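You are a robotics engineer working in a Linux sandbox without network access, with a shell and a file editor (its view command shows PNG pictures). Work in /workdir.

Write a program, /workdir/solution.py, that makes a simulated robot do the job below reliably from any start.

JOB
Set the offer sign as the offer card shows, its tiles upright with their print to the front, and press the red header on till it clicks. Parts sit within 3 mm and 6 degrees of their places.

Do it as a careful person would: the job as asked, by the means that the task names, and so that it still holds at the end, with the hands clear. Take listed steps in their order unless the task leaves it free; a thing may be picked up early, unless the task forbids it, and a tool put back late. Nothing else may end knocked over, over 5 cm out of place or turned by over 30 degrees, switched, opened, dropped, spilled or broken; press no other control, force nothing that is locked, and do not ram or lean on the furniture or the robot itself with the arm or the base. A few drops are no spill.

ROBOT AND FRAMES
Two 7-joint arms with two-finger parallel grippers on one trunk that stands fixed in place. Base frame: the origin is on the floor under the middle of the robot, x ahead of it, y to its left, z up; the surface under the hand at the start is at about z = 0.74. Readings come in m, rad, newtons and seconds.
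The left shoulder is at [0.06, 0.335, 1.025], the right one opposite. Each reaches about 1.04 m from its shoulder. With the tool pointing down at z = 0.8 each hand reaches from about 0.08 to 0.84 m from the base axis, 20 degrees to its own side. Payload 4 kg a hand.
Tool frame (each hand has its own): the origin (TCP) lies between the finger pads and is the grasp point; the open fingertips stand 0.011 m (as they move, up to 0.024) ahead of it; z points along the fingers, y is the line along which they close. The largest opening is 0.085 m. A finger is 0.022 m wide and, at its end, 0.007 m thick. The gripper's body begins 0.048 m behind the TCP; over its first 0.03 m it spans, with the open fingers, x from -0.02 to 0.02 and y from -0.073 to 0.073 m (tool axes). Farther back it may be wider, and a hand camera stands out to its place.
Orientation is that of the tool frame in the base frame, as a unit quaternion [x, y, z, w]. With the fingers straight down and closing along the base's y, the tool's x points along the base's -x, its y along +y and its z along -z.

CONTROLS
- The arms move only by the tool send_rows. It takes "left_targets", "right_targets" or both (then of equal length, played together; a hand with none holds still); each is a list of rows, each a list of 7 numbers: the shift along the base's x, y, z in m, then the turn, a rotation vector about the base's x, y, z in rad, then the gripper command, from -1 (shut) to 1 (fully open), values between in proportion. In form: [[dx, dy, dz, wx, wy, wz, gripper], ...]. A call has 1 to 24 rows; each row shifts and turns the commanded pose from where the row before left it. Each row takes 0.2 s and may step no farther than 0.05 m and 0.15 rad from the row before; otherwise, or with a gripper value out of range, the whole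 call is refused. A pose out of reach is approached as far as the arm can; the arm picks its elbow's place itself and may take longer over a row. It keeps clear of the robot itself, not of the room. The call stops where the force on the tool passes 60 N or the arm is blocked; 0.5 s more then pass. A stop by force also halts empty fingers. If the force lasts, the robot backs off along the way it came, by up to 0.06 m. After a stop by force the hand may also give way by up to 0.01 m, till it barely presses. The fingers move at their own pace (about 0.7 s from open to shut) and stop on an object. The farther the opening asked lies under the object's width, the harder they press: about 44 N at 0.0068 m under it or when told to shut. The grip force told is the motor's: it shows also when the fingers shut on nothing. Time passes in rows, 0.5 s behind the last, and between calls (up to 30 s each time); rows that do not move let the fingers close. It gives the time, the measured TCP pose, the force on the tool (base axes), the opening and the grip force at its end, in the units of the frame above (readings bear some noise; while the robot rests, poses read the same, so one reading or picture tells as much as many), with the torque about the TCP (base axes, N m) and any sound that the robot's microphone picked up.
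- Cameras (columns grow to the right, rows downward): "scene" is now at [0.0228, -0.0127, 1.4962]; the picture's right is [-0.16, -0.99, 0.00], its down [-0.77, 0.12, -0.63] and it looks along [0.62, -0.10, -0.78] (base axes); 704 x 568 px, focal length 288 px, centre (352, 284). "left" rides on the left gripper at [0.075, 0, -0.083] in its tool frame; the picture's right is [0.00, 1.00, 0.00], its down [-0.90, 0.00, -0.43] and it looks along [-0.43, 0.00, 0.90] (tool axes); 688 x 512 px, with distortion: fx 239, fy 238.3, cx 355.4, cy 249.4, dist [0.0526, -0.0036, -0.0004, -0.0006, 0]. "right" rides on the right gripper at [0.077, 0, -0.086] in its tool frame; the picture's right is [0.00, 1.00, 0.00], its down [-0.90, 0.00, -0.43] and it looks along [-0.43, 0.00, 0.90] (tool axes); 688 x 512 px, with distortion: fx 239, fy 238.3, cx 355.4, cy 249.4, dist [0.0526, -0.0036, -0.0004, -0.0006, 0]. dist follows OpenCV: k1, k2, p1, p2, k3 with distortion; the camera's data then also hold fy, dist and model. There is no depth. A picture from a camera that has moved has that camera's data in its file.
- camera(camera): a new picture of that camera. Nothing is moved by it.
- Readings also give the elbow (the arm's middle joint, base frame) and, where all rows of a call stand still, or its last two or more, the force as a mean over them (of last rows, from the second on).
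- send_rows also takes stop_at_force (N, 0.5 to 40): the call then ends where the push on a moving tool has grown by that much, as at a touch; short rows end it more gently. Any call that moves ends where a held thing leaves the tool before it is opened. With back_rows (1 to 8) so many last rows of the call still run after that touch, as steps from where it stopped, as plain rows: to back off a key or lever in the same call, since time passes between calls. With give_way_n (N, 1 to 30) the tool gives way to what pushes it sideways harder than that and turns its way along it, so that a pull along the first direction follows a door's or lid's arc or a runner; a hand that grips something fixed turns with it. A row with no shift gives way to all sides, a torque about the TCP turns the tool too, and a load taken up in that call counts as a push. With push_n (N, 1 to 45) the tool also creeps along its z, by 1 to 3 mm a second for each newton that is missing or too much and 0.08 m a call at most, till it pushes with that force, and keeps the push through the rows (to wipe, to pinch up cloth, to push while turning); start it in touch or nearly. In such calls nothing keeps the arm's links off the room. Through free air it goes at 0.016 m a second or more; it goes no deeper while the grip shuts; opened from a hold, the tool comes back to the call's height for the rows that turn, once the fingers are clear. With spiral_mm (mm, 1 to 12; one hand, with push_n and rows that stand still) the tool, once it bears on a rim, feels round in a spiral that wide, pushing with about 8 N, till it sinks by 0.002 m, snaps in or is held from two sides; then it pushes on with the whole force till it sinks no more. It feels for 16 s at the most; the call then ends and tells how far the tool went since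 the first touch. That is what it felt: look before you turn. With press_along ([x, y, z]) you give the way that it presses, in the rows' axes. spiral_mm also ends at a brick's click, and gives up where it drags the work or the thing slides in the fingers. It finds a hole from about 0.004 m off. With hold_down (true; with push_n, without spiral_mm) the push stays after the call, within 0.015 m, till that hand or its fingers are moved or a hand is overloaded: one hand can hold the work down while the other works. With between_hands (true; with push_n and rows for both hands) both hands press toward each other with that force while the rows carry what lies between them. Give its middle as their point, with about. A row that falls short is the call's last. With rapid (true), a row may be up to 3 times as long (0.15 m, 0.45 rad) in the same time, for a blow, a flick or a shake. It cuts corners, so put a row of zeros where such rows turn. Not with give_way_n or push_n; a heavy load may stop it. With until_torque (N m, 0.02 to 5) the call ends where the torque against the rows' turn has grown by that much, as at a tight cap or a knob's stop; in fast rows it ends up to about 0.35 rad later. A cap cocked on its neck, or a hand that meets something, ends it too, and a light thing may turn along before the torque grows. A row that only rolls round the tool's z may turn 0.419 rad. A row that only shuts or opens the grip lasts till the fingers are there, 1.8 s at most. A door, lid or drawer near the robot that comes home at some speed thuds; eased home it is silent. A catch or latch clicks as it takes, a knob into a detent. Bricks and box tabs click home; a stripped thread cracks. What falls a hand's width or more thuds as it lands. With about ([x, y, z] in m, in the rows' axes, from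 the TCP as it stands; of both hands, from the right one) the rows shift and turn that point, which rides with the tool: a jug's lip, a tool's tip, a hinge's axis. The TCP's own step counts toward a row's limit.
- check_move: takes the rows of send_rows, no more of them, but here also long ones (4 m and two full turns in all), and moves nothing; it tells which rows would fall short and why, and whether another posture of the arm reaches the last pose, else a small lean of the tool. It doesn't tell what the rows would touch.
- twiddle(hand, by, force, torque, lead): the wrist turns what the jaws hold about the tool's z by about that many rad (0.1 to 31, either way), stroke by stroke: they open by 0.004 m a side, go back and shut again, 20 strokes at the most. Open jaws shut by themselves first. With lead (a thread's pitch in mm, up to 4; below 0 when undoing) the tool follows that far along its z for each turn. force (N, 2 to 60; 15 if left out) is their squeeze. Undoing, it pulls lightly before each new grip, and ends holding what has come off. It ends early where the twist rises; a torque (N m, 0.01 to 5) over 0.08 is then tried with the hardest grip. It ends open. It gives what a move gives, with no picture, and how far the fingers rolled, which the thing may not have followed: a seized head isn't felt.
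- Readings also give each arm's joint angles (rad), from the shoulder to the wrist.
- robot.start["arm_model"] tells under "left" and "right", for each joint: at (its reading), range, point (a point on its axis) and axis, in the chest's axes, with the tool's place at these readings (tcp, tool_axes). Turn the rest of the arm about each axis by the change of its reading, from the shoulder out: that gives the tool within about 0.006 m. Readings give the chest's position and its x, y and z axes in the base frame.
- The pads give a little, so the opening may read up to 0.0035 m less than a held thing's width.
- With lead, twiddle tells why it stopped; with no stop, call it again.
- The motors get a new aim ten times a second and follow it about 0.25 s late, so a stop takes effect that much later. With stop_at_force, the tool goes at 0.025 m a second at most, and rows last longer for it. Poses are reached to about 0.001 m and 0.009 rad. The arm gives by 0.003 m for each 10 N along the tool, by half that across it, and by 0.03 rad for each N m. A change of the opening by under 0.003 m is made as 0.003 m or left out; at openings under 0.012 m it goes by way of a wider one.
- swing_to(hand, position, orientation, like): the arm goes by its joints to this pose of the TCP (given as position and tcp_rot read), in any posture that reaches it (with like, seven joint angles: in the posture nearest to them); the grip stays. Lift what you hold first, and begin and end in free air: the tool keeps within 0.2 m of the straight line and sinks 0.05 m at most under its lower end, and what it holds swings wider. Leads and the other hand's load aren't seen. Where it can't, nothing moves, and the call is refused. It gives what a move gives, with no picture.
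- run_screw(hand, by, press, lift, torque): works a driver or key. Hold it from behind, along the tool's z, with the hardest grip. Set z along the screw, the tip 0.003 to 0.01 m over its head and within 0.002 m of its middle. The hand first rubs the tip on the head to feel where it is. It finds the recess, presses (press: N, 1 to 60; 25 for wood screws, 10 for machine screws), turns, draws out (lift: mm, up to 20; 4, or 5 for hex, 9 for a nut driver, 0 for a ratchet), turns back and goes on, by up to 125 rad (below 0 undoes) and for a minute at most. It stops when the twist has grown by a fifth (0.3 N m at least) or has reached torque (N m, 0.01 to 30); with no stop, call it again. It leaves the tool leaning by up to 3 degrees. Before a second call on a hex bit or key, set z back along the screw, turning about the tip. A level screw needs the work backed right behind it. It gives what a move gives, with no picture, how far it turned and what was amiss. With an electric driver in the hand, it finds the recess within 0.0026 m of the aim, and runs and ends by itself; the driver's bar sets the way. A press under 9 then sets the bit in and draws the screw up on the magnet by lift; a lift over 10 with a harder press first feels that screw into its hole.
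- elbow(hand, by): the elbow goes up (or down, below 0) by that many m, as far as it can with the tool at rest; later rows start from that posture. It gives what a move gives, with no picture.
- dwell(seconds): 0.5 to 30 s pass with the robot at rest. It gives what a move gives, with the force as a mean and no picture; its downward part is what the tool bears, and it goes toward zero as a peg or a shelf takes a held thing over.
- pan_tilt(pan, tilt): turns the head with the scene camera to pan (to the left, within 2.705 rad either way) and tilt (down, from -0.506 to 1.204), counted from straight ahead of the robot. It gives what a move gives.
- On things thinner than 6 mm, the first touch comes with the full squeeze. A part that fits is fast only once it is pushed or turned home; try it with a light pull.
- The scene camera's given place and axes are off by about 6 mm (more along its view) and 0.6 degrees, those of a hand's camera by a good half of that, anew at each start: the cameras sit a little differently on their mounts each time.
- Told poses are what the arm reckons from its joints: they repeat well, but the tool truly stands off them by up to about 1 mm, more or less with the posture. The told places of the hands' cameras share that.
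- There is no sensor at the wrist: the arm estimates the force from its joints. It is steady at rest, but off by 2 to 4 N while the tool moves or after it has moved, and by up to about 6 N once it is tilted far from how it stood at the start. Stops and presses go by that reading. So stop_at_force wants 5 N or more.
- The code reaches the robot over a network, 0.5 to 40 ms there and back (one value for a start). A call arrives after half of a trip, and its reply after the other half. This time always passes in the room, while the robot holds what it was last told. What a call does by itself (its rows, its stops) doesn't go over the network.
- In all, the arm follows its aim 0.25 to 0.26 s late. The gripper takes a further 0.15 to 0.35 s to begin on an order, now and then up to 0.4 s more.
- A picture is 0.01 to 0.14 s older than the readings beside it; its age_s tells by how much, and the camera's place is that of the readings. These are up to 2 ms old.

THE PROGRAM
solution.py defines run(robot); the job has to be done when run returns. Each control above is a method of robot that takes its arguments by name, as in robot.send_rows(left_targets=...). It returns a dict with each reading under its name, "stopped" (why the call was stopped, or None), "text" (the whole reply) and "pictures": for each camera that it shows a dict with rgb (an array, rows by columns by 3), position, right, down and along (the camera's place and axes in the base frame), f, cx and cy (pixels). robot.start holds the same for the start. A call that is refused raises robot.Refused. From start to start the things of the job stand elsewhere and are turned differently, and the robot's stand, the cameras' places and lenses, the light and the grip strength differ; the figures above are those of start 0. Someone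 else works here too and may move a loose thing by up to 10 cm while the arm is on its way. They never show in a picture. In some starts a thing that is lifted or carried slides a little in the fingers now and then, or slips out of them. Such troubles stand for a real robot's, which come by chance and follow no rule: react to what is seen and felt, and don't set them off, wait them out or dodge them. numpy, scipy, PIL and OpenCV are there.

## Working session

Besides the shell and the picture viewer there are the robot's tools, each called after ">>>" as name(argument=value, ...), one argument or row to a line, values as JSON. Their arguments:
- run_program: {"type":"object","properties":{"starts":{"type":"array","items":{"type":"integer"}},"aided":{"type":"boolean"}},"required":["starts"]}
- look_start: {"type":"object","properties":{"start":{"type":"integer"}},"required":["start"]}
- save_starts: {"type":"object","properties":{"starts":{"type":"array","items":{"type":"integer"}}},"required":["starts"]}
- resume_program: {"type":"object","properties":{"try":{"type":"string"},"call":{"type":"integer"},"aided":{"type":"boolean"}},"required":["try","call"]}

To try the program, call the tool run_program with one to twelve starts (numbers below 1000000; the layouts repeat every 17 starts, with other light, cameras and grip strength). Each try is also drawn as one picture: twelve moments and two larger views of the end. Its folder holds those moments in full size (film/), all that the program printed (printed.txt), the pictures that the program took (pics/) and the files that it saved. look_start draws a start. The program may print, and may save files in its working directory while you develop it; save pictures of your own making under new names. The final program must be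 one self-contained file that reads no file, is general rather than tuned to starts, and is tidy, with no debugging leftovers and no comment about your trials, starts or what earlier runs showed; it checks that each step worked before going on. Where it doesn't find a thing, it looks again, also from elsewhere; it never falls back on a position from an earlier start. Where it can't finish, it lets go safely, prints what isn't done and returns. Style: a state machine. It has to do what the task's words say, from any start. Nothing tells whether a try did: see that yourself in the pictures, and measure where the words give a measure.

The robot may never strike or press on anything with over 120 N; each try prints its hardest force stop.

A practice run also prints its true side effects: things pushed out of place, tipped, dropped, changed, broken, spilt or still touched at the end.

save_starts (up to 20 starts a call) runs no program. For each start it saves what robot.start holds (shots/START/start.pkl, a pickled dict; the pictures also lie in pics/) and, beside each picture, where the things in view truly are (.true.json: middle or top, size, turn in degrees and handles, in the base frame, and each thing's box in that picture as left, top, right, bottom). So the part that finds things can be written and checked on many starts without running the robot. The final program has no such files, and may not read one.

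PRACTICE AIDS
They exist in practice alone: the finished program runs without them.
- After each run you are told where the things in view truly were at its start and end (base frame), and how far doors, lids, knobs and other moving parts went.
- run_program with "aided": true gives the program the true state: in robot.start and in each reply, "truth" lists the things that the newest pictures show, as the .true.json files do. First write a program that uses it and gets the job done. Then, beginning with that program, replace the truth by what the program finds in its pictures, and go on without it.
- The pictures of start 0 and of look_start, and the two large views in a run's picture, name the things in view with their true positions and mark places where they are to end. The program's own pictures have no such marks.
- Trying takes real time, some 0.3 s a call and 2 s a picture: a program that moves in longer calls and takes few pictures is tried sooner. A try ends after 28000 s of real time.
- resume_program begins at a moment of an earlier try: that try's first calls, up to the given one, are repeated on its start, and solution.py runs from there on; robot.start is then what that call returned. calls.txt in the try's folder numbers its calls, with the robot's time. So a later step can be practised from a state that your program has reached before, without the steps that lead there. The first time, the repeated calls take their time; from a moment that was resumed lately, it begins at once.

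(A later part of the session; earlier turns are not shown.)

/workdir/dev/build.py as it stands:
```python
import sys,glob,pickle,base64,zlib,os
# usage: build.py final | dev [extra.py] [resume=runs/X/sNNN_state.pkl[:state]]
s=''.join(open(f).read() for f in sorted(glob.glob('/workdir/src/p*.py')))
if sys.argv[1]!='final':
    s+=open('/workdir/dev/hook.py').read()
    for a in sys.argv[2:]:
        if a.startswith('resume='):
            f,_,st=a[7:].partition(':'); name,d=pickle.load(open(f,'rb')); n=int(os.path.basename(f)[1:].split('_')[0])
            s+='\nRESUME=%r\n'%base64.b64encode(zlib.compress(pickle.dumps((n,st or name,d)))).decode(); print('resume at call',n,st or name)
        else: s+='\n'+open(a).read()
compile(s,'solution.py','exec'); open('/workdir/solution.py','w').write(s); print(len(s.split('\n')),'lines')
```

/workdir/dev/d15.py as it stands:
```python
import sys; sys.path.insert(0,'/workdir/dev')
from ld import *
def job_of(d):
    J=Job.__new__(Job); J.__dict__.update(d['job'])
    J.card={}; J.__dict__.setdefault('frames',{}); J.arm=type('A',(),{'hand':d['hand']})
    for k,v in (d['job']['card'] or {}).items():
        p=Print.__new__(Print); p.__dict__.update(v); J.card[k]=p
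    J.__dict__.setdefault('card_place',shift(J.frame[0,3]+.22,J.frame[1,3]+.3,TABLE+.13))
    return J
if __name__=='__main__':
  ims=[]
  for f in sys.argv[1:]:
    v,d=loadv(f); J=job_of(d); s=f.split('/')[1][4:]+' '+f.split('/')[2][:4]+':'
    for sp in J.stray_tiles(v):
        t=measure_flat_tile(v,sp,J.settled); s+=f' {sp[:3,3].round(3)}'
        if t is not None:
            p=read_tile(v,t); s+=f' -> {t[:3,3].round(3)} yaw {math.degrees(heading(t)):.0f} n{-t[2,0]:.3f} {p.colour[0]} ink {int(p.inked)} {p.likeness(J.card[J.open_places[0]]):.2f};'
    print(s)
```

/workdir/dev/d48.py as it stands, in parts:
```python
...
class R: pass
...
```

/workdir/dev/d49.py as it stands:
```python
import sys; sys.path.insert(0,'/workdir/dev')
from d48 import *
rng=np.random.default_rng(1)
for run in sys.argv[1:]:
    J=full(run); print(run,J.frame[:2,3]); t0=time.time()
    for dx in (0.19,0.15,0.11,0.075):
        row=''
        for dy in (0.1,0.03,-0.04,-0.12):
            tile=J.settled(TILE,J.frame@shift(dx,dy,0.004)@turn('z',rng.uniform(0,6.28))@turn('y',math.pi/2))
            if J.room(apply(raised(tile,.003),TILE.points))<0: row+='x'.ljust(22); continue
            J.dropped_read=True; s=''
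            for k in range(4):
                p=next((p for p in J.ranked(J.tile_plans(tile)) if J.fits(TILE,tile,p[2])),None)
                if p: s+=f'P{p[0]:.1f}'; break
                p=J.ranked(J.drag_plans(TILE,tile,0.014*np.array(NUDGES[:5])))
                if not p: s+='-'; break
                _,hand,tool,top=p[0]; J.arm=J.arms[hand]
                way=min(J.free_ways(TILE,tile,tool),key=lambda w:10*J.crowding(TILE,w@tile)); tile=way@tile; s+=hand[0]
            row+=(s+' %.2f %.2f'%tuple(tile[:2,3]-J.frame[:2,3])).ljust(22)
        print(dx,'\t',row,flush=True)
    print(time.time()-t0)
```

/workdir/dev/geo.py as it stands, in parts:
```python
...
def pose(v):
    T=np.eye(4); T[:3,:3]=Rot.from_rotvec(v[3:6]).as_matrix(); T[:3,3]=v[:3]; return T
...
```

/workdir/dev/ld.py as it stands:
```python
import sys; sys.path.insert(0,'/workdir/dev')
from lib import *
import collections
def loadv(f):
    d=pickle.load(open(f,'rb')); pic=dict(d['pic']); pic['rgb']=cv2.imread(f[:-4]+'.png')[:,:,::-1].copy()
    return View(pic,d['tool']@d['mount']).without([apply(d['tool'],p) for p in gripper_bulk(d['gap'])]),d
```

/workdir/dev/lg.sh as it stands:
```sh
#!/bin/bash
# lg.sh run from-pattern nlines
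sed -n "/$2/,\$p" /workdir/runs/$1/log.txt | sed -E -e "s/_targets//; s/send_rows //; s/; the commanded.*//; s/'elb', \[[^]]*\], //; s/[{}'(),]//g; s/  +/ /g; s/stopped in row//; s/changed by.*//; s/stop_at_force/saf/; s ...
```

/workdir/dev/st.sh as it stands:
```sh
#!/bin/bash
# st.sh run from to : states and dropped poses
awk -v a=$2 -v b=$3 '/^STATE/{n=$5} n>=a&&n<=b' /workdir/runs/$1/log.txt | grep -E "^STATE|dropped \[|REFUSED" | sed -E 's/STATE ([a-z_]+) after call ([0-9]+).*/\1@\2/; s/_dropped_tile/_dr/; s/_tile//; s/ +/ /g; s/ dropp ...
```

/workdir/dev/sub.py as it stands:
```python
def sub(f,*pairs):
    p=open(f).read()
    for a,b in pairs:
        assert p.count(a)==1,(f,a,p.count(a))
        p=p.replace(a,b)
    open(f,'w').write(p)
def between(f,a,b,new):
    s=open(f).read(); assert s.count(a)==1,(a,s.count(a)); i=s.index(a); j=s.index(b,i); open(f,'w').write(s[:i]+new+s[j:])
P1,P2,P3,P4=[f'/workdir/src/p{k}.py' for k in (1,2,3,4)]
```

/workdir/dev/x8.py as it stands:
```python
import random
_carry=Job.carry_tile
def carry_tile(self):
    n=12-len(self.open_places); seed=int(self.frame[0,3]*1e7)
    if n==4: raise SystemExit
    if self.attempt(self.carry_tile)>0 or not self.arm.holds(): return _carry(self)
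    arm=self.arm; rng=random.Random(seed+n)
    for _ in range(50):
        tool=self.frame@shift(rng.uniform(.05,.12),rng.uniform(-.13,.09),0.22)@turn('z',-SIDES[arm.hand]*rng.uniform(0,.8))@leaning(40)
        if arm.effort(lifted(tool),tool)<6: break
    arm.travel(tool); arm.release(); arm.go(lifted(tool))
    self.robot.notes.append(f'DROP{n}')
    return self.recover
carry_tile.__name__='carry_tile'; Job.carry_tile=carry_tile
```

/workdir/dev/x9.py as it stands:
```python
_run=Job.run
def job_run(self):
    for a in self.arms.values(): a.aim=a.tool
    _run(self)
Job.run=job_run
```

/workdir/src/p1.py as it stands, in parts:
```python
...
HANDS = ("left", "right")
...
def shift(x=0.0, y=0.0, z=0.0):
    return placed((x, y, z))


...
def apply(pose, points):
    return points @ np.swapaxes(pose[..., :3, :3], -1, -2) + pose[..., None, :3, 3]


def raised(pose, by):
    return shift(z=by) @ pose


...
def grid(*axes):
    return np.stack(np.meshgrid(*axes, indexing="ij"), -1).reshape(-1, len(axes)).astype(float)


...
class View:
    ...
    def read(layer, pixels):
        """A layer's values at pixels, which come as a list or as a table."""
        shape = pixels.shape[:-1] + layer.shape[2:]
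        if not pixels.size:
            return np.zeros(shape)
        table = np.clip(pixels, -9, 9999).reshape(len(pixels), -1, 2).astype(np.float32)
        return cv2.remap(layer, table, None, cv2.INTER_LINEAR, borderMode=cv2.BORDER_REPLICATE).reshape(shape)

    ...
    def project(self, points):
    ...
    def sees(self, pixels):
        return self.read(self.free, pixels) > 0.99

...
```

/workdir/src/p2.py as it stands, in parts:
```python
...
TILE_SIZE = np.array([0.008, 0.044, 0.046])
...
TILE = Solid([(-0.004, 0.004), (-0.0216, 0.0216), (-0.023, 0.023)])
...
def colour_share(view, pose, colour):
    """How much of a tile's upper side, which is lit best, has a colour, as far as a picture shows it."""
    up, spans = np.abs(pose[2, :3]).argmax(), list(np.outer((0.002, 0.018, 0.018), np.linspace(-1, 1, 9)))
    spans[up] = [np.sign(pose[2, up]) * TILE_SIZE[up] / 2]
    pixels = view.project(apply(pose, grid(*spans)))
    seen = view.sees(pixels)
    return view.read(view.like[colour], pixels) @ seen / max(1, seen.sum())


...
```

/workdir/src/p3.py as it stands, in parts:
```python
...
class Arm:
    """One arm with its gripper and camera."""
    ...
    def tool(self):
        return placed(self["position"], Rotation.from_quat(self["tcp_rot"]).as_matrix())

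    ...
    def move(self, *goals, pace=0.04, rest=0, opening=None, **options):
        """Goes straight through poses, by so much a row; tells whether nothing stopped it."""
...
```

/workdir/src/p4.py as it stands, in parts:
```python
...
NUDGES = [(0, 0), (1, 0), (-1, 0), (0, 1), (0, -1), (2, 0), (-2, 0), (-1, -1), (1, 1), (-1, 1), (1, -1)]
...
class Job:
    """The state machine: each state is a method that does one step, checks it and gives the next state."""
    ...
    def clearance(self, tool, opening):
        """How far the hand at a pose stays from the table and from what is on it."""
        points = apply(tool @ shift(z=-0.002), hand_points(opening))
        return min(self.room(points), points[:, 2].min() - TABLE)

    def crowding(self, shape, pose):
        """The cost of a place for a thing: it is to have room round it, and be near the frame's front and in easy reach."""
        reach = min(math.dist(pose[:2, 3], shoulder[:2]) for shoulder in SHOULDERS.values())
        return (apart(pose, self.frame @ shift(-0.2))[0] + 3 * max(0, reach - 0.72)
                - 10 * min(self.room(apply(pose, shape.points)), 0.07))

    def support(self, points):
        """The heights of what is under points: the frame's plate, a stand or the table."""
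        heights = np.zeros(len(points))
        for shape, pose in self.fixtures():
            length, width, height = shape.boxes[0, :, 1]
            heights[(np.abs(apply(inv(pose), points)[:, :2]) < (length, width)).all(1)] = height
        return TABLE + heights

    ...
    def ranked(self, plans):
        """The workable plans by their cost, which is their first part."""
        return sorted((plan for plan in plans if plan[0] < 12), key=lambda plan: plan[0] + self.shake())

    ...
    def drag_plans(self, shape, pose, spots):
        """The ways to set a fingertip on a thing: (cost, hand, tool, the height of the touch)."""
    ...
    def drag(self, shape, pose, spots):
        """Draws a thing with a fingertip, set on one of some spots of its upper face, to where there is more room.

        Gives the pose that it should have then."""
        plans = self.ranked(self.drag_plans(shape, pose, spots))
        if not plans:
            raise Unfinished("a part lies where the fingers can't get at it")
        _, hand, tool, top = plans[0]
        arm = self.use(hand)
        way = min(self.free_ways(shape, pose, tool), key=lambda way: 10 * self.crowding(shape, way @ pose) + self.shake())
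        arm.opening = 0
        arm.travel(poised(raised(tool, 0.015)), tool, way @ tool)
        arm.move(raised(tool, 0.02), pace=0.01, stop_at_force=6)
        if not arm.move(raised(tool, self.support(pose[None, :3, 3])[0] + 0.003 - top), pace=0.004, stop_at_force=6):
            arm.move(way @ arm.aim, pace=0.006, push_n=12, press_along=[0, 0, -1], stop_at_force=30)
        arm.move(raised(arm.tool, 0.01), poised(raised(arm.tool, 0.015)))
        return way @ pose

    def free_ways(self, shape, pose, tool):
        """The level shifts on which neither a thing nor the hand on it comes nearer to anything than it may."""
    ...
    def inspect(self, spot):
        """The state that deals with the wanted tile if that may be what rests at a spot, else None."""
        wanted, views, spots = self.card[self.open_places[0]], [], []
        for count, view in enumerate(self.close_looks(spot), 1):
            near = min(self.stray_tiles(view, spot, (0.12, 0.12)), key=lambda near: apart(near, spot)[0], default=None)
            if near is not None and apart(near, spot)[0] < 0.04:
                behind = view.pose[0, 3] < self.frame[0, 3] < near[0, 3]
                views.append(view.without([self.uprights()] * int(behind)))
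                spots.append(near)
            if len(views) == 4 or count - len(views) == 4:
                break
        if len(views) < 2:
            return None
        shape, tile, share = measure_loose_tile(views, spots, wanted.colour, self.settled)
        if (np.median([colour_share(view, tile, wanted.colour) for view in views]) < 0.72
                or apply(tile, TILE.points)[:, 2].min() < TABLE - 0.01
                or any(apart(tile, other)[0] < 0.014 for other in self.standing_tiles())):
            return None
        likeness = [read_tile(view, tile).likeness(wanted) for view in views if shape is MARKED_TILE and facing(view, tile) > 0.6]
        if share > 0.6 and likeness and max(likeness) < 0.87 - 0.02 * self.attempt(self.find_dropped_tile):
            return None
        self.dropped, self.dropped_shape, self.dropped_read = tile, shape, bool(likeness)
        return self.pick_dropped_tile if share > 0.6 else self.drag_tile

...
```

View /workdir/pics/a.png

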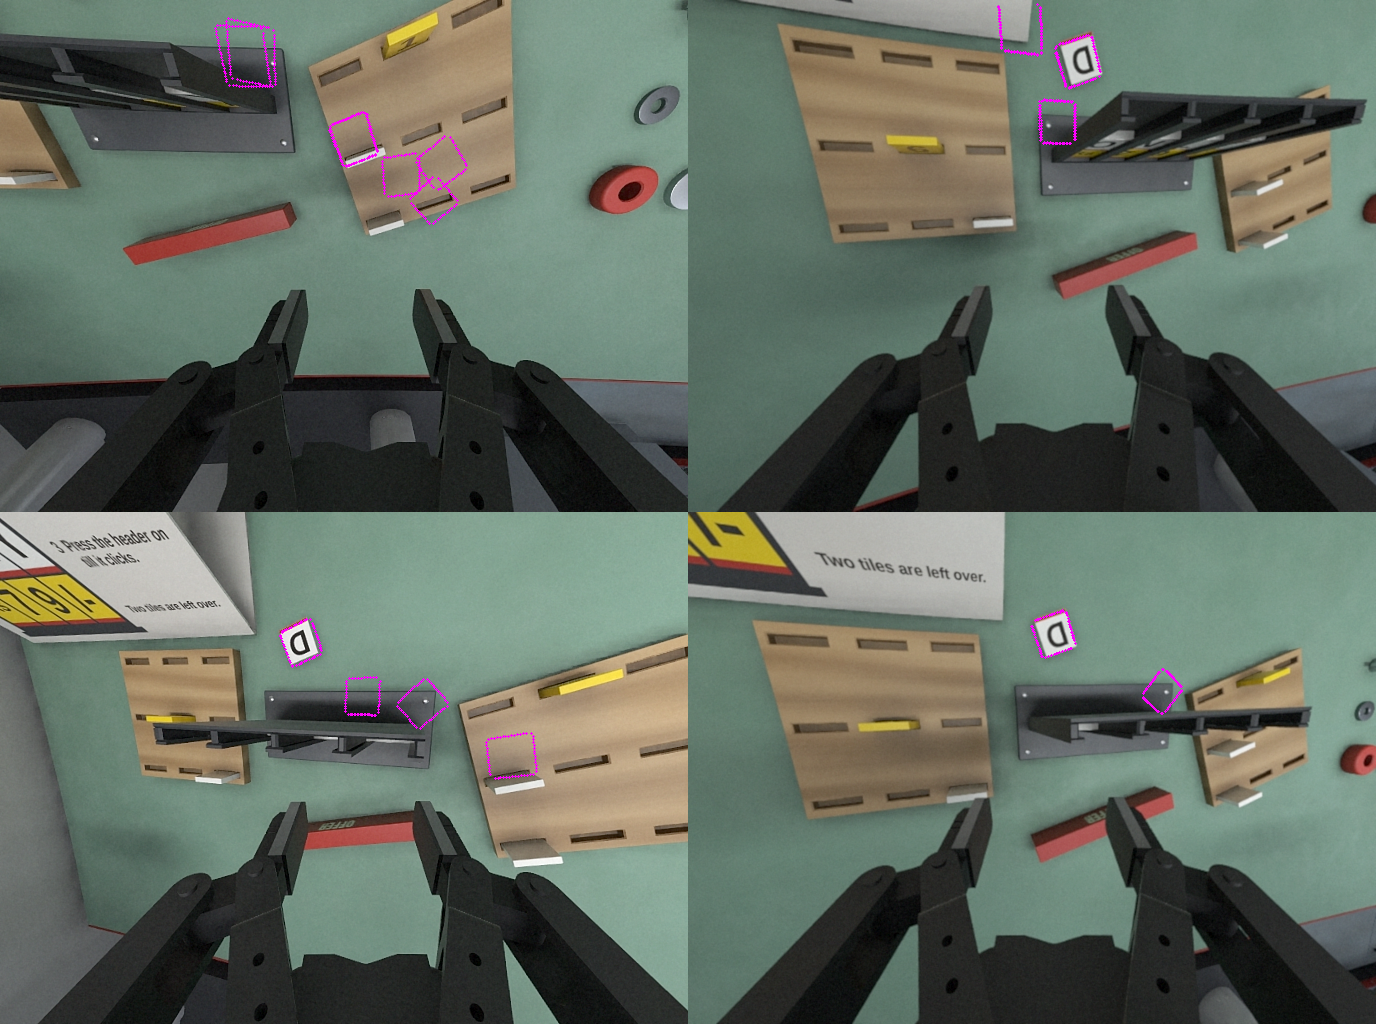

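```bash
cd /workdir && cat > dev/d52.py <<'EOF'
import sys; sys.path.insert(0,'/workdir/dev')
from d15 import *
num=lambda p:int(p.split('/')[-1][1:].split('_')[0])
def top(view,pose,layer):
    up, spans = np.abs(pose[2, :3]).argmax(), list(np.outer((0.002, 0.018, 0.018), np.linspace(-1, 1, 9)))
    spans[up] = [np.sign(pose[2, up]) * TILE_SIZE[up] / 2]
    pixels = view.project(apply(pose, grid(*spans))); seen = view.sees(pixels)
    return view.read(layer, pixels) @ seen / max(1, seen.sum())
rows=[]
for run in sorted(glob.glob('runs/03[1-4]_start*'))+['runs/040_start118']:
    V=sorted(glob.glob(run+'/v*_find_dropped_tile*.pkl'),key=num); S=sorted(glob.glob(run+'/s*.pkl'),key=num); seen=set()
    for f in S:
        if not f.endswith(('pick_dropped_tile.pkl','drag_tile.pkl')) or num(f) in seen: continue
        name,d=pickle.load(open(f,'rb')); t=d['dropped']
        vs=[x for x in V if num(f)-14<=num(x)<=num(f)][-4:]
        if t is None or not vs or num(vs[-1])!=num(f): continue
        seen.add(num(f)); col=d['card'][d['open_places'][0]]['colour']; vs=[loadv(x)[0] for x in vs]
        a=np.median([top(v,t,v.like[col]) for v in vs]); b=np.median([top(v,t,np.minimum(v.like[col],v.like['tile'])) for v in vs])
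        rows.append((b,a,run[5:],num(f),col,t[:3,3].round(3),round(abs(t[2,0]),2)))
print(len(rows))
for r in sorted(rows,key=lambda r:r[0])[:26]: print('%.2f %.2f'%r[:2],*r[2:])
EOF
timeout 570 python3 dev/d52.py
```

```text
178
0.00 0.67 040_start118 685 white [ 0.713 -0.151  0.769] 0.0
0.00 0.65 040_start118 811 white [ 0.714 -0.15   0.769] 0.0
0.00 0.68 040_start118 1086 white [ 0.713 -0.148  0.769] 0.0
0.12 0.20 031_start42 966 white [ 0.442 -0.373  0.76 ] 1.0
0.26 0.27 031_start44 1476 white [ 0.513 -0.38   0.76 ] 1.0
0.36 0.44 031_start44 910 white [ 0.517 -0.219  0.76 ] 1.0
0.39 0.46 031_start44 1005 white [ 0.517 -0.219  0.76 ] 1.0
0.39 0.50 031_start42 341 white [ 0.495 -0.229  0.76 ] 1.0
0.39 0.46 031_start42 714 white [ 0.56  -0.251  0.76 ] 1.0
0.42 0.60 031_start42 998 white [ 0.499 -0.227  0.76 ] 1.0
0.44 0.56 031_start44 1644 white [ 0.508 -0.218  0.76 ] 1.0
0.44 0.61 031_start42 797 white [ 0.486 -0.226  0.76 ] 1.0
0.46 0.53 031_start42 366 white [ 0.587 -0.267  0.76 ] 1.0
0.60 0.61 033_start43 75 yellow [ 0.54  -0.399  0.76 ] 1.0
0.64 0.68 031_start42 129 yellow [ 0.506 -0.321  0.76 ] 1.0
0.77 0.84 034_start41 259 white [0.589 0.001 0.754] 0.88
0.79 0.82 031_start42 452 white [0.636 0.089 0.752] 0.93
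0.79 0.86 032_start44 265 white [ 0.351 -0.061  0.744] 1.0
0.80 0.90 031_start38 639 white [0.422 0.073 0.747] 0.98
0.80 0.86 034_start41 375 white [ 0.627 -0.057  0.744] 1.0
0.80 0.82 034_start42 538 white [0.619 0.079 0.747] 0.99
0.80 0.92 034_start41 406 white [ 0.4   -0.01   0.744] 1.0
0.80 0.91 031_start38 510 white [0.416 0.079 0.744] 1.0
0.80 0.83 034_start42 479 white [0.615 0.074 0.748] 0.99
0.80 0.83 034_start42 403 white [0.619 0.072 0.748] 0.99
0.80 0.87 034_start41 293 white [ 0.617 -0.006  0.744] 1.0
```

```bash
cd /workdir && python3 - <<'EOF'
import sys
sys.path.insert(0,'dev')
from sub import *
sub(P2,('''    """How much of a tile's upper side, which is lit best, has a colour, as far as a picture shows it."""
''','''    """How much of a tile's upper side, which is lit best, has a colour and is bright, as far as a picture shows it."""
'''),('''    return view.read(view.like[colour], pixels) @ seen / max(1, seen.sum())
''','''    return view.read(np.minimum(view.like[colour], view.like["tile"]), pixels) @ seen / max(1, seen.sum())
'''))
sub(P4,('for view in views]) < 0.72','for view in views]) < 0.7'),
('''        if not arm.move(raised(tool, self.support(pose[None, :3, 3])[0] + 0.003 - top), pace=0.004, stop_at_force=6):
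''','''        grounded = raised(tool, self.support(pose[None, :3, 3])[0] - top)
        arm.move(raised(grounded, -0.002), pace=0.004, stop_at_force=6)
        if arm.tool[2, 3] > grounded[2, 3] + 0.002:
'''))
EOF
python3 dev/build.py dev dev/x9.py resume=runs/039_start118/s189_pick_tile.pkl
```

```text
resume at call 189 pick_tile
1804 lines
```

>>> resume_program(
  try="038_start118",
  call=205,
)

```text
start 118: the program ran to its end; ended at 979 s after 328 calls; force stops 0; side effects: none; picture: runs/041_start118/film.png
truly, at the start (base frame, m): letter n tile middle [0.589, 0.268, 0.769], turned -90.0 degrees; figure seven tile middle [0.589, 0.198, 0.769], turned -90.0 degrees; letter s tile middle [0.59, 0.128, 0.769], turned -90.0 degrees; stroke tile middle [0.674, 0.269, 0.769], turned -90.0 degrees; letter d tile middle [0.675, 0.129, 0.769], turned -90.0 degrees; letter l tile middle [0.759, 0.27, 0.769], turned -90.0 degrees; letter p tile middle [0.537, -0.293, 0.769], turned -72.0 degrees; letter y tile middle [0.56, -0.359, 0.769], turned -72.0 degrees; rupee tile middle [0.582, -0.426, 0.769], turned -72.0 degrees; letter i tile middle [0.618, -0.266, 0.769], turned -72.0 degrees; figure nine tile middle [0.64, -0.332, 0.769], turned -72.0 degrees; letter o tile middle [0.662, -0.399, 0.769], turned -72.0 degrees; red sign header middle [0.518, -0.061, 0.759], turned -76.0 degrees; figure six tile middle [0.674, 0.199, 0.769], turned -90.0 degrees; tile stand middle [0.674, 0.199, 0.748], turned -90.0 degrees
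truly, at the end (base frame, m): letter n tile middle [0.671, -0.035, 0.831], turned -90.0 degrees; figure seven tile middle [0.67, -0.035, 0.785], turned -90.0 degrees; letter s tile middle [0.67, -0.137, 0.877], turned -90.0 degrees; stroke tile middle [0.671, -0.137, 0.785], turned -90.0 degrees; letter d tile middle [0.67, 0.017, 0.877], turned -89.0 degrees; letter l tile middle [0.67, -0.086, 0.831], turned -90.0 degrees; letter p tile middle [0.67, -0.086, 0.877], turned -90.0 degrees; letter y tile middle [0.67, -0.136, 0.831], turned -90.0 degrees; rupee tile middle [0.67, 0.017, 0.785], turned -90.0 degrees; letter i tile middle [0.67, -0.034, 0.877], turned -90.0 degrees; figure nine tile middle [0.669, -0.085, 0.785], turned -90.0 degrees; letter o tile middle [0.67, 0.017, 0.831], turned -90.0 degrees; red sign header middle [0.67, -0.06, 0.925], turned -90.0 degrees; tile stand middle [0.64, -0.332, 0.748], turned -72.0 degrees; figure six tile middle [0.674, 0.199, 0.769], turned -90.0 degrees; red bumper middle [0.57, -0.59, 0.751], turned -90.0 degrees
The sign is set and the header is on.
t 979.3 calls 517 elb 0.3349 cpu 66 pick; drag; pick; drag; pick; drag; pick; drag; pick; drag; pick; drag; pick; shift; pick; #492 set_header: the force on; #496 set_header: the force on; #510 press_header: snap
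```

```bash
cd /workdir && dev/st.sh 041_start118 0 600 | cut -c1-170 | head -10; grep -E "push_n|STATE drag" -B1 runs/041_start118/log.txt | grep send_rows | sed -E "s/send_rows//; s/_targets//; s/'elb'.*\]\)//; s/[{}'(),]//g; s/stopped in row//; s/; the comm.*//; s/stop_at_force/saf/; s/(left|right) hand:/ /; s/press_along: \[0 0 -1\]//" | cut -c1-190; dev/lg.sh 041_start118 "STATE set_header" 26
```

```text
pick@190 find_dr@193  
 [0.7824 0.0036 0.744 ] [-0. -0. 1.] True True pick_dr@231 drag@231 find_dr@240  
 [ 0.8233 -0.0873 0.744 ] [-0. -0. 1.] True True pick_dr@255 drag@255 find_dr@262  
 [ 0.825 -0.101 0.744] [-0. -0. 1.] True True pick_dr@276 drag@276 find_dr@283  
 [ 0.8273 -0.1281 0.744 ] [-0. -0. 1.] True True pick_dr@297 drag@297 find_dr@304  
 [ 0.8279 -0.1286 0.744 ] [-0. -0. 1.] True True pick_dr@319 drag@319 find_dr@326  
 [ 0.8242 -0.1154 0.744 ] [-0. -0. 1.] True True pick_dr@341 drag@341 find_dr@348  
 [ 0.8261 -0.2315 0.744 ] [-0. -0. 1.] True True pick_dr@363 shift@371 find_dr@378  
 [ 0.4212 -0.139 0.744 ] [ 0. -0. 1.] True True pick_dr@391 carry@399 insert@403 check@409 pick@413 carry@421 insert@424 check@428 pick@430 carry@437 insert@439 check@445
  #238  right: 8 saf: 6 t 473.7 r [0.7798 -0.0087 0.7683] F [-1.7 -0.8 2.9] gap 0.0   8   the force on the tool changed by as much as was asked
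  #239  right: 18 push_n: 12  saf: 30 t 478.4 r [0.8208 -0.1019 0.7681] F [-3.4 1.5 11.5] gap 0.0   
  #260  right: 8 saf: 6 t 520.3 r [0.8185 -0.0955 0.7724] F [-1.2 0.3 4.2] gap 0.0   8   the force on the tool changed by as much as was asked
  #261  right: 3 push_n: 12  saf: 30 t 521.5 r [0.82 -0.1085 0.7723] F [-2.7 1.4 9.7] gap 0.0   
  #281  right: 8 saf: 6 t 563.3 r [0.8185 -0.1074 0.7725] F [-1.9 0.0 3.3] gap 0.0   8   the force on the tool changed by as much as was asked
  #282  right: 5 push_n: 12  saf: 30 t 565.0 r [0.8208 -0.1339 0.7724] F [-3.4 3.4 11.4] gap 0.0   
  #302  right: 8 saf: 6 t 604.6 r [0.8233 -0.1363 0.7724] F [-2.1 -0.9 3.2] gap 0.0   8   the force on the tool changed by as much as was asked
  #303  right: 1 push_n: 12  saf: 30 t 605.3 r [0.8228 -0.1362 0.7723] F [-2.1 -1.1 6.0] gap 0.0   
  #324  right: 8 saf: 6 t 642.4 r [0.8277 -0.1285 0.7747] F [-0.4 -0.5 2.5] gap 0.0   8   the force on the tool changed by as much as was asked
  #325  right: 3 push_n: 12  saf: 30 t 643.5 r [0.8246 -0.1161 0.7745] F [-0.4 -2.5 7.8] gap 0.0   
  #346  right: 8 saf: 6 t 681.0 r [0.8312 -0.1179 0.7726] F [-3.8 -0.6 3.8] gap 0.0   8   the force on the tool changed by as much as was asked
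  #347  right: 20 push_n: 12  saf: 30 t 686.4 r [0.832 -0.2344 0.7722] F [-4.1 3.2 12.6] gap 0.0   
STATE set_header after call 485 t 930.3 open 0
 #486 right: 8 t 932.5 r [0.5709 -0.0576 0.9671] F [0.7 -0.8 1.1] gap 0.0259 [-0.2 1.1 1.3] 
 #487 look v487_set_header_r
 fit HEADER red 0.98 [-0.1 -0.1 -1.2 0.8 0. -3.3] at [ 0.5709 -0.0576 0.9526]
 fit FRAME dark 0.96 [ 0.1 0. -0.2 2.7 0.8 -0.6] at [ 0.6706 -0.0577 0.7398]
 fit FRAME dark 0.96 [ 0.1 0. -0.2 2.7 0.8 -0.6] at [ 0.6706 -0.0577 0.7398]
 fit FRAME dark 0.96 [ 0.1 0. -0.2 2.7 0.8 -0.6] at [ 0.6706 -0.0577 0.7398]
 #488 right: 1 t 933.6 r [0.5705 -0.0573 0.9676] F [0.4 -0.8 1.3] gap 0.0259 [-0.2 1.1 1.3] 
 #489 right: 6 t 935.5 r [0.6708 -0.0573 0.9677] F [0.4 -1.0 0.6] gap 0.0259 [-0.2 1.3 1.3] 
 #490 look v490_set_header_r
 fit HEADER red 1.0 [ 0. -0. -0.1 1.8 -0.3 0.2] at [ 0.6708 -0.0573 0.9531]
 #491 right: 3 t 936.7 r [0.6711 -0.0575 0.9518] F [-0.4 -1.0 1.0] gap 0.0259 [-0.2 1.3 1.3] 
 #492 right: 6 saf: 10 t 938.5 r [0.6708 -0.058 0.9474] F [-1.4 -2.5 1.2] gap 0.0259 [-0.2 1.3 1.3]  6  the force on the tool 
 #493 right: 2 t 939.5 r [0.6704 -0.0576 0.9669] F [0.1 0.3 0.5] gap 0.0259 [-0.2 1.4 1.3] 
 #494 look v494_set_header_r
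 fit HEADER red 1.0 [ 0. -0.3 0.5 -0.6 1.2 1.5] at [ 0.6703 -0.0578 0.9528]
 #495 right: 3 t 940.7 r [0.671 -0.0572 0.951] F [0.6 -0.9 2.0] gap 0.0259 [-0.2 1.3 1.3] 
 #496 right: 6 saf: 10 t 942.8 r [0.6703 -0.0586 0.9399] F [-2.1 -2.9 3.8] gap 0.0259 [-0.2 1.3 1.3]  6  the force on the tool 
 #497 right: 1 t 944.0 r [0.6706 -0.0575 0.9395] F [-0.1 -1.5 1.8] gap 0.0464 [-0.2 1.3 1.3] 
 #498 right: 2 t 944.9 r [0.6702 -0.0579 0.9889] F [-0.6 -1.4 1.7] gap 0.0464 [-0.2 1.4 1.3] 
STATE check_header after call 498 t 944.9 open 0
 #499 right: 5 t 946.4 r [0.5599 -0.0577 1.0491] F [0.1 -0.2 2.4] gap 0.0464 [-0.2 1.3 1.2] 
 #500 swing_to t 953.3 r [0.4912 -0.0981 1.0505] F [-1.3 -0.8 1.7] gap 0.0464 [0.4 0.7 -0.9] 
 #501 right: 3 t 954.4 r [0.4906 -0.0988 0.9901] F [-1.4 0.1 4.0] gap 0.0464 [0.4 0.5 -1.0] 
 #502 look v502_check_header_r
 fit FRAME dark 0.65 [-0.1 -0. 1.2 -0.1 -1.7 2.1] at [ 0.6704 -0.0577 0.7412]
```

```bash
cd /workdir && cat > dev/d53.py <<'EOF'
import sys; sys.path.insert(0,'/workdir/dev')
from d48 import *
name,d=pickle.load(open(sys.argv[1],'rb')); J=Job.__new__(Job); J.__dict__.update(d); J.visits.clear()
r=R(); r.start=pickle.load(open('shots/0/start.pkl','rb')); J.arms={h:Arm(r,h) for h in HANDS}
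for a in J.arms.values(): a.middle=J.frame[1,3]
tile=J.dropped; print(J.crowding(TILE,tile))
for c,hand,tool,top in J.ranked(J.drag_plans(TILE,tile,0.014*np.array(NUDGES[:5])))[:12]:
    J.arm=J.arms[hand]; t0=time.time(); W=list(J.free_ways(TILE,tile,tool)); way=min(W,key=lambda w:J.crowding(TILE,w@tile))
    print(round(c,2),hand,tool[:3,2].round(2),tool[:3,0].round(2),len(W),way[:2,3].round(3),round(J.crowding(TILE,way@tile),3),round(J.clearance(raised(tool,.005),0),4),round(time.time()-t0,1))
for y in np.arange(0,-.16,-.03): print(y.round(2),[round(J.crowding(TILE,shift(x,y)@tile),2) for x in (0,-.02,-.04)])
EOF
python3 dev/d53.py runs/041_start118/s255_drag_tile.pkl
```

```text
0.08135434474552194
0.9 right [ 0.37  0.64 -0.67] [0.33 0.58 0.74] 67 [-0.    -0.135] -0.158 0.0123 0.2
1.49 right [ 0.37  0.64 -0.67] [-0.33 -0.58 -0.74] 53 [-0.    -0.045] -0.134 0.0057 0.2
2.06 right [ 0.37  0.64 -0.67] [ 0.87 -0.5   0.  ] 67 [-0.    -0.135] -0.158 0.0078 0.2
2.29 right [ 0.41  0.11 -0.91] [0.88 0.23 0.42] 34 [-0.    -0.135] -0.158 0.0126 0.2
2.36 right [ 0.37  0.21 -0.91] [0.78 0.45 0.42] 34 [-0.    -0.135] -0.158 0.0126 0.1
2.38 right [ 0.37  0.64 -0.67] [0.33 0.58 0.74] 67 [-0.    -0.135] -0.158 0.0123 0.2
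2.38 right [ 0.37  0.64 -0.67] [0.33 0.58 0.74] 66 [-0.    -0.135] -0.158 0.0123 0.2
2.54 right [ 0.37  0.64 -0.67] [0.33 0.58 0.74] 65 [-0.    -0.135] -0.158 0.0123 0.2
2.8 right [ 0.53  0.53 -0.67] [0.47 0.47 0.74] 69 [-0.   -0.12] -0.158 0.0123 0.3
2.87 right [ 0.42 -0.   -0.91] [0.91 0.   0.42] 33 [-0.    -0.135] -0.158 0.0126 0.1
2.99 right [ 0.37  0.64 -0.67] [-0.33 -0.58 -0.74] 55 [-0.    -0.075] -0.148 0.0057 0.2
2.99 right [ 0.37  0.64 -0.67] [-0.33 -0.58 -0.74] 50 [-0.   -0.03] -0.125 0.0057 0.2
0.0 [np.float64(0.08), np.float64(0.0), np.float64(0.11)]
-0.03 [np.float64(-0.13), np.float64(-0.04), np.float64(0.09)]
-0.06 [np.float64(-0.14), np.float64(-0.05), np.float64(0.07)]
-0.09 [np.float64(-0.15), np.float64(-0.06), np.float64(0.06)]
-0.12 [np.float64(-0.16), np.float64(-0.07), np.float64(0.06)]
-0.15 [np.float64(-0.16), np.float64(-0.06), np.float64(-0.04)]
```

```bash
cd /workdir && python3 - <<'EOF'
import sys
sys.path.insert(0,'dev')
from sub import *
sub(P4,('+ 3 * max(0, reach - 0.72)','+ 7 * max(0, reach - 0.72)'))
EOF
(timeout 570 python3 dev/d49.py 034_start42 034_start41 > /tmp/a.txt 2>&1 &) ; timeout 570 python3 dev/d49.py 032_start39; sleep 5; cat /tmp/a.txt; python3 dev/build.py dev dev/x8.py
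```

```text
032_start39 [ 0.769  -0.0588]
0.19 	 x                     x                     - 0.19 -0.04          rrrr 0.15 -0.10       
0.15 	 x                     x                     rrP6.9 0.14 -0.10     rP12.0 0.15 -0.09     
0.11 	 lP5.6 0.05 0.24       - 0.11 0.03           - 0.11 -0.04          rrrr 0.15 -0.10       
0.075 	 lP7.0 0.03 0.20       x                     - 0.08 -0.04          rrrr 0.14 -0.10       
139.95901155471802
034_start42 [ 0.6686 -0.0601]
0.19 	 x                     x                     P6.7 0.19 -0.04       P6.4 0.19 -0.12       
0.15 	 x                     x                     rP4.4 0.09 -0.18      P5.5 0.15 -0.12       
0.11 	 lP5.8 0.08 0.13       rrP4.4 0.11 -0.22     rP4.4 0.11 -0.19      P5.3 0.11 -0.12       
0.075 	 lP6.5 0.06 0.13       x                     rP4.9 0.08 -0.19      rP4.5 0.08 -0.25      
54.0501024723053
034_start41 [ 0.7207 -0.0102]
0.19 	 x                     x                     rrP5.5 0.12 -0.22     P8.0 0.19 -0.12       
0.15 	 x                     x                     rP5.5 0.15 -0.19      rP5.8 0.11 -0.22      
0.11 	 llP4.6 0.06 0.21      - 0.11 0.03           rP5.8 0.11 -0.19      rP6.0 0.11 -0.21      
0.075 	 lP5.3 0.04 0.18       x                     x                     rrrP8.0 0.05 -0.19    
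74.57391214370728
1811 lines
```

>>> run_program(
  starts=[51,53,59,65],
)

```text
start 51: the program ran to its end; ended at 655 s after 371 calls; force stops 0; side effects: none; picture: runs/042_start51/film.png
truly, at the start (base frame, m): letter n tile middle [0.535, 0.218, 0.769], turned -65.0 degrees; figure seven tile middle [0.565, 0.155, 0.769], turned -65.0 degrees; letter s tile middle [0.595, 0.092, 0.769], turned -65.0 degrees; stroke tile middle [0.612, 0.255, 0.769], turned -65.0 degrees; letter d tile middle [0.672, 0.129, 0.769], turned -65.0 degrees; letter l tile middle [0.688, 0.292, 0.769], turned -65.0 degrees; letter p tile middle [0.557, -0.287, 0.769], turned -114.0 degrees; letter y tile middle [0.528, -0.35, 0.769], turned -114.0 degrees; rupee tile middle [0.499, -0.414, 0.769], turned -114.0 degrees; letter i tile middle [0.634, -0.322, 0.769], turned -114.0 degrees; figure nine tile middle [0.605, -0.386, 0.769], turned -114.0 degrees; letter o tile middle [0.576, -0.449, 0.769], turned -114.0 degrees; red sign header middle [0.505, -0.072, 0.759], turned -63.0 degrees; figure six tile middle [0.642, 0.192, 0.769], turned -65.0 degrees; tile stand middle [0.642, 0.192, 0.748], turned -65.0 degrees
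truly, at the end (base frame, m): letter n tile middle [0.535, 0.218, 0.769], turned -65.0 degrees; figure seven tile middle [0.565, 0.155, 0.769], turned -65.0 degrees; letter s tile middle [0.595, 0.092, 0.769], turned -65.0 degrees; stroke tile middle [0.612, 0.255, 0.769], turned -65.0 degrees; letter d tile middle [0.672, 0.129, 0.769], turned -65.0 degrees; letter l tile middle [0.688, 0.292, 0.769], turned -65.0 degrees; letter p tile middle [0.557, -0.286, 0.769], turned -115.0 degrees; letter y tile middle [0.528, -0.35, 0.769], turned -115.0 degrees; rupee tile middle [0.756, -0.171, 0.744], turned -4.0 degrees; letter i tile middle [0.635, -0.322, 0.769], turned -115.0 degrees; figure nine tile middle [0.606, -0.385, 0.769], turned -115.0 degrees; letter o tile middle [0.576, -0.449, 0.769], turned -115.0 degrees; red sign header middle [0.505, -0.072, 0.759], turned -63.0 degrees; figure six tile middle [0.642, 0.192, 0.769], turned -65.0 degrees; tile stand middle [0.606, -0.385, 0.748], turned -115.0 degrees; tile stand middle [0.642, 0.192, 0.748], turned -65.0 degrees
Not done: 12 of the tiles and the header couldn't be set (the step 'find_dropped_tile' keeps failing).
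t 655.3 calls 371 elb 0.308 cpu 76 DROP0; #42 REC; pick; drag; pick; drag; pick; drag; pick; drag; pick; drag; pick; drag; pick; drag; pick; drag

start 53: the program ran to its end; ended at 1014 s after 572 calls; force stops 0; side effects: none; picture: runs/042_start53/film.png
truly, at the start (base frame, m): letter n tile middle [0.552, 0.241, 0.769], turned -72.0 degrees; figure seven tile middle [0.574, 0.174, 0.769], turned -72.0 degrees; letter s tile middle [0.596, 0.108, 0.769], turned -72.0 degrees; stroke tile middle [0.633, 0.267, 0.769], turned -72.0 degrees; letter d tile middle [0.677, 0.134, 0.769], turned -72.0 degrees; letter l tile middle [0.714, 0.293, 0.769], turned -72.0 degrees; letter p tile middle [0.478, -0.258, 0.769], turned -85.0 degrees; letter y tile middle [0.485, -0.328, 0.769], turned -85.0 degrees; rupee tile middle [0.491, -0.398, 0.769], turned -85.0 degrees; letter i tile middle [0.563, -0.25, 0.769], turned -85.0 degrees; figure nine tile middle [0.569, -0.32, 0.769], turned -85.0 degrees; letter o tile middle [0.576, -0.39, 0.769], turned -85.0 degrees; red sign header middle [0.608, -0.062, 0.759], turned -103.0 degrees; figure six tile middle [0.655, 0.201, 0.769], turned -72.0 degrees; tile stand middle [0.655, 0.201, 0.748], turned -72.0 degrees
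truly, at the end (base frame, m): letter n tile middle [0.552, 0.241, 0.769], turned -72.0 degrees; figure seven tile middle [0.79, -0.118, 0.749], turned -68.0 degrees; letter s tile middle [0.596, 0.108, 0.769], turned -72.0 degrees; stroke tile middle [0.633, 0.267, 0.769], turned -72.0 degrees; letter d tile middle [0.677, 0.134, 0.769], turned -72.0 degrees; letter l tile middle [0.714, 0.293, 0.769], turned -72.0 degrees; letter p tile middle [0.478, -0.258, 0.769], turned -85.0 degrees; letter y tile middle [0.485, -0.328, 0.769], turned -85.0 degrees; rupee tile middle [0.72, 0.017, 0.785], turned -90.0 degrees; letter i tile middle [0.563, -0.25, 0.769], turned -85.0 degrees; figure nine tile middle [0.569, -0.32, 0.769], turned -85.0 degrees; letter o tile middle [0.576, -0.39, 0.769], turned -85.0 degrees; red sign header middle [0.608, -0.062, 0.759], turned -103.0 degrees; tile stand middle [0.569, -0.32, 0.748], turned -85.0 degrees; figure six tile middle [0.655, 0.201, 0.769], turned -72.0 degrees; figure one tile middle [0.654, -0.312, 0.769], turned -85.0 degrees
Not done: 11 of the tiles and the header couldn't be set (a part lies where the fingers can't get at it).
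t 1014.2 calls 572 elb 0.343 cpu 71 #42 carry_tile: thud; DROP0; #43 REC; pick; drag; pick; drag; pick; drag; pick; drag; pick; drag; pick; shift; pick; shift; pick; #435 insert_tile: the force on; #458 carry_tile: thud; DROP1; #459 REC; pick

start 59: the program ran to its end; ended at 2106 s after 1297 calls; force stops 0; side effects: none; picture: runs/042_start59/film.png
truly, at the start (base frame, m): letter n tile middle [0.572, 0.277, 0.769], turned -89.0 degrees; figure seven tile middle [0.573, 0.207, 0.769], turned -89.0 degrees; letter s tile middle [0.574, 0.137, 0.769], turned -89.0 degrees; stroke tile middle [0.657, 0.278, 0.769], turned -89.0 degrees; letter d tile middle [0.659, 0.138, 0.769], turned -89.0 degrees; letter l tile middle [0.742, 0.279, 0.769], turned -89.0 degrees; letter p tile middle [0.479, -0.229, 0.769], turned -109.0 degrees; letter y tile middle [0.457, -0.295, 0.769], turned -109.0 degrees; rupee tile middle [0.434, -0.361, 0.769], turned -109.0 degrees; letter i tile middle [0.56, -0.257, 0.769], turned -109.0 degrees; figure nine tile middle [0.537, -0.323, 0.769], turned -109.0 degrees; letter o tile middle [0.514, -0.389, 0.769], turned -109.0 degrees; red sign header middle [0.541, -0.057, 0.759], turned -87.0 degrees
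truly, at the end (base frame, m): letter n tile middle [0.572, 0.277, 0.769], turned -89.0 degrees; figure seven tile middle [0.573, 0.207, 0.769], turned -89.0 degrees; letter s tile middle [0.574, 0.137, 0.769], turned -89.0 degrees; stroke tile middle [0.657, 0.278, 0.769], turned -89.0 degrees; letter d tile middle [0.659, 0.138, 0.769], turned -89.0 degrees; letter l tile middle [0.742, 0.279, 0.769], turned -89.0 degrees; letter p tile middle [0.479, -0.229, 0.769], turned -109.0 degrees; letter y tile middle [0.457, -0.295, 0.769], turned -109.0 degrees; rupee tile middle [0.695, -0.111, 0.771], turned -71.0 degrees; letter i tile middle [0.56, -0.257, 0.769], turned -109.0 degrees; figure nine tile middle [0.537, -0.323, 0.769], turned -109.0 degrees; letter o tile middle [0.514, -0.389, 0.769], turned -109.0 degrees; red sign header middle [0.541, -0.057, 0.759], turned -87.0 degrees; tile stand middle [0.537, -0.323, 0.748], turned -109.0 degrees; figure one tile middle [0.617, -0.351, 0.769], turned -109.0 degrees; figure six tile middle [0.658, 0.208, 0.769], turned -89.0 degrees
Not done: 12 of the tiles and the header couldn't be set (the step 'pick_tile' keeps failing).
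t 2106.1 calls 1297 elb 0.3671 cpu 38 #41 carry_tile: thud; DROP0; #42 REC; find_; find_; find_; find_; find_; find_; find_

start 65: the program ran to its end; ended at 1620 s after 842 calls; force stops 0; side effects: none; picture: runs/042_start65/film.png
truly, at the start (base frame, m): letter n tile middle [0.507, 0.287, 0.769], turned -95.0 degrees; figure seven tile middle [0.5, 0.217, 0.769], turned -95.0 degrees; letter s tile middle [0.493, 0.148, 0.769], turned -95.0 degrees; stroke tile middle [0.591, 0.279, 0.769], turned -95.0 degrees; letter d tile middle [0.578, 0.14, 0.769], turned -95.0 degrees; letter l tile middle [0.676, 0.271, 0.769], turned -95.0 degrees; letter p tile middle [0.509, -0.247, 0.769], turned -86.0 degrees; letter y tile middle [0.513, -0.317, 0.769], turned -86.0 degrees; rupee tile middle [0.518, -0.387, 0.769], turned -86.0 degrees; letter i tile middle [0.593, -0.242, 0.769], turned -86.0 degrees; figure nine tile middle [0.598, -0.312, 0.769], turned -86.0 degrees; letter o tile middle [0.602, -0.382, 0.769], turned -86.0 degrees; red sign header middle [0.501, -0.036, 0.759], turned -89.0 degrees
truly, at the end (base frame, m): letter n tile middle [0.507, 0.287, 0.769], turned -95.0 degrees; figure seven tile middle [0.67, -0.034, 0.785], turned -90.0 degrees; letter s tile middle [0.493, 0.148, 0.769], turned -95.0 degrees; stroke tile middle [0.873, 0.07, 0.746], turned -153.0 degrees; letter d tile middle [0.578, 0.14, 0.769], turned -95.0 degrees; letter l tile middle [0.676, 0.271, 0.769], turned -95.0 degrees; letter p tile middle [0.508, -0.247, 0.769], turned -86.0 degrees; letter y tile middle [0.513, -0.317, 0.769], turned -86.0 degrees; rupee tile middle [0.67, 0.016, 0.785], turned -90.0 degrees; letter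 i tile middle [0.593, -0.242, 0.769], turned -86.0 degrees; figure nine tile middle [0.67, -0.085, 0.785], turned -90.0 degrees; letter o tile middle [0.602, -0.382, 0.769], turned -86.0 degrees; red sign header middle [0.501, -0.036, 0.759], turned -89.0 degrees; figure six tile middle [0.585, 0.209, 0.769], turned -95.0 degrees; tile stand middle [0.585, 0.209, 0.748], turned -95.0 degrees; tile stand middle [0.598, -0.312, 0.748], turned -86.0 degrees
Not done: 9 of the tiles and the header couldn't be set (a part lies where the fingers can't get at it).
t 1619.8 calls 836 elb 0.357 cpu 89 #41 carry_tile: thud; DROP0; #42 REC; pick; shift; pick; #132 carry_tile: thud; DROP1; #133 REC; pick; drag; pick; drag; pick; shift; pick; turn; shift; pick; #334 refused; #360 carry_tile: thud; DROP2; #361 REC; pick; drag; pick; drag; pick; drag; pick; #500 refused; #500 refused; #502 refused; shift; pick; pick; turn; shift; pick; #648 refused; #648 carry_tile: the held thi; #648 carry_tile: thud; #648 REC; again recover/10; pick; #691 refused; #718 carry_tile: thud; DROP3; #719 REC; pick
```

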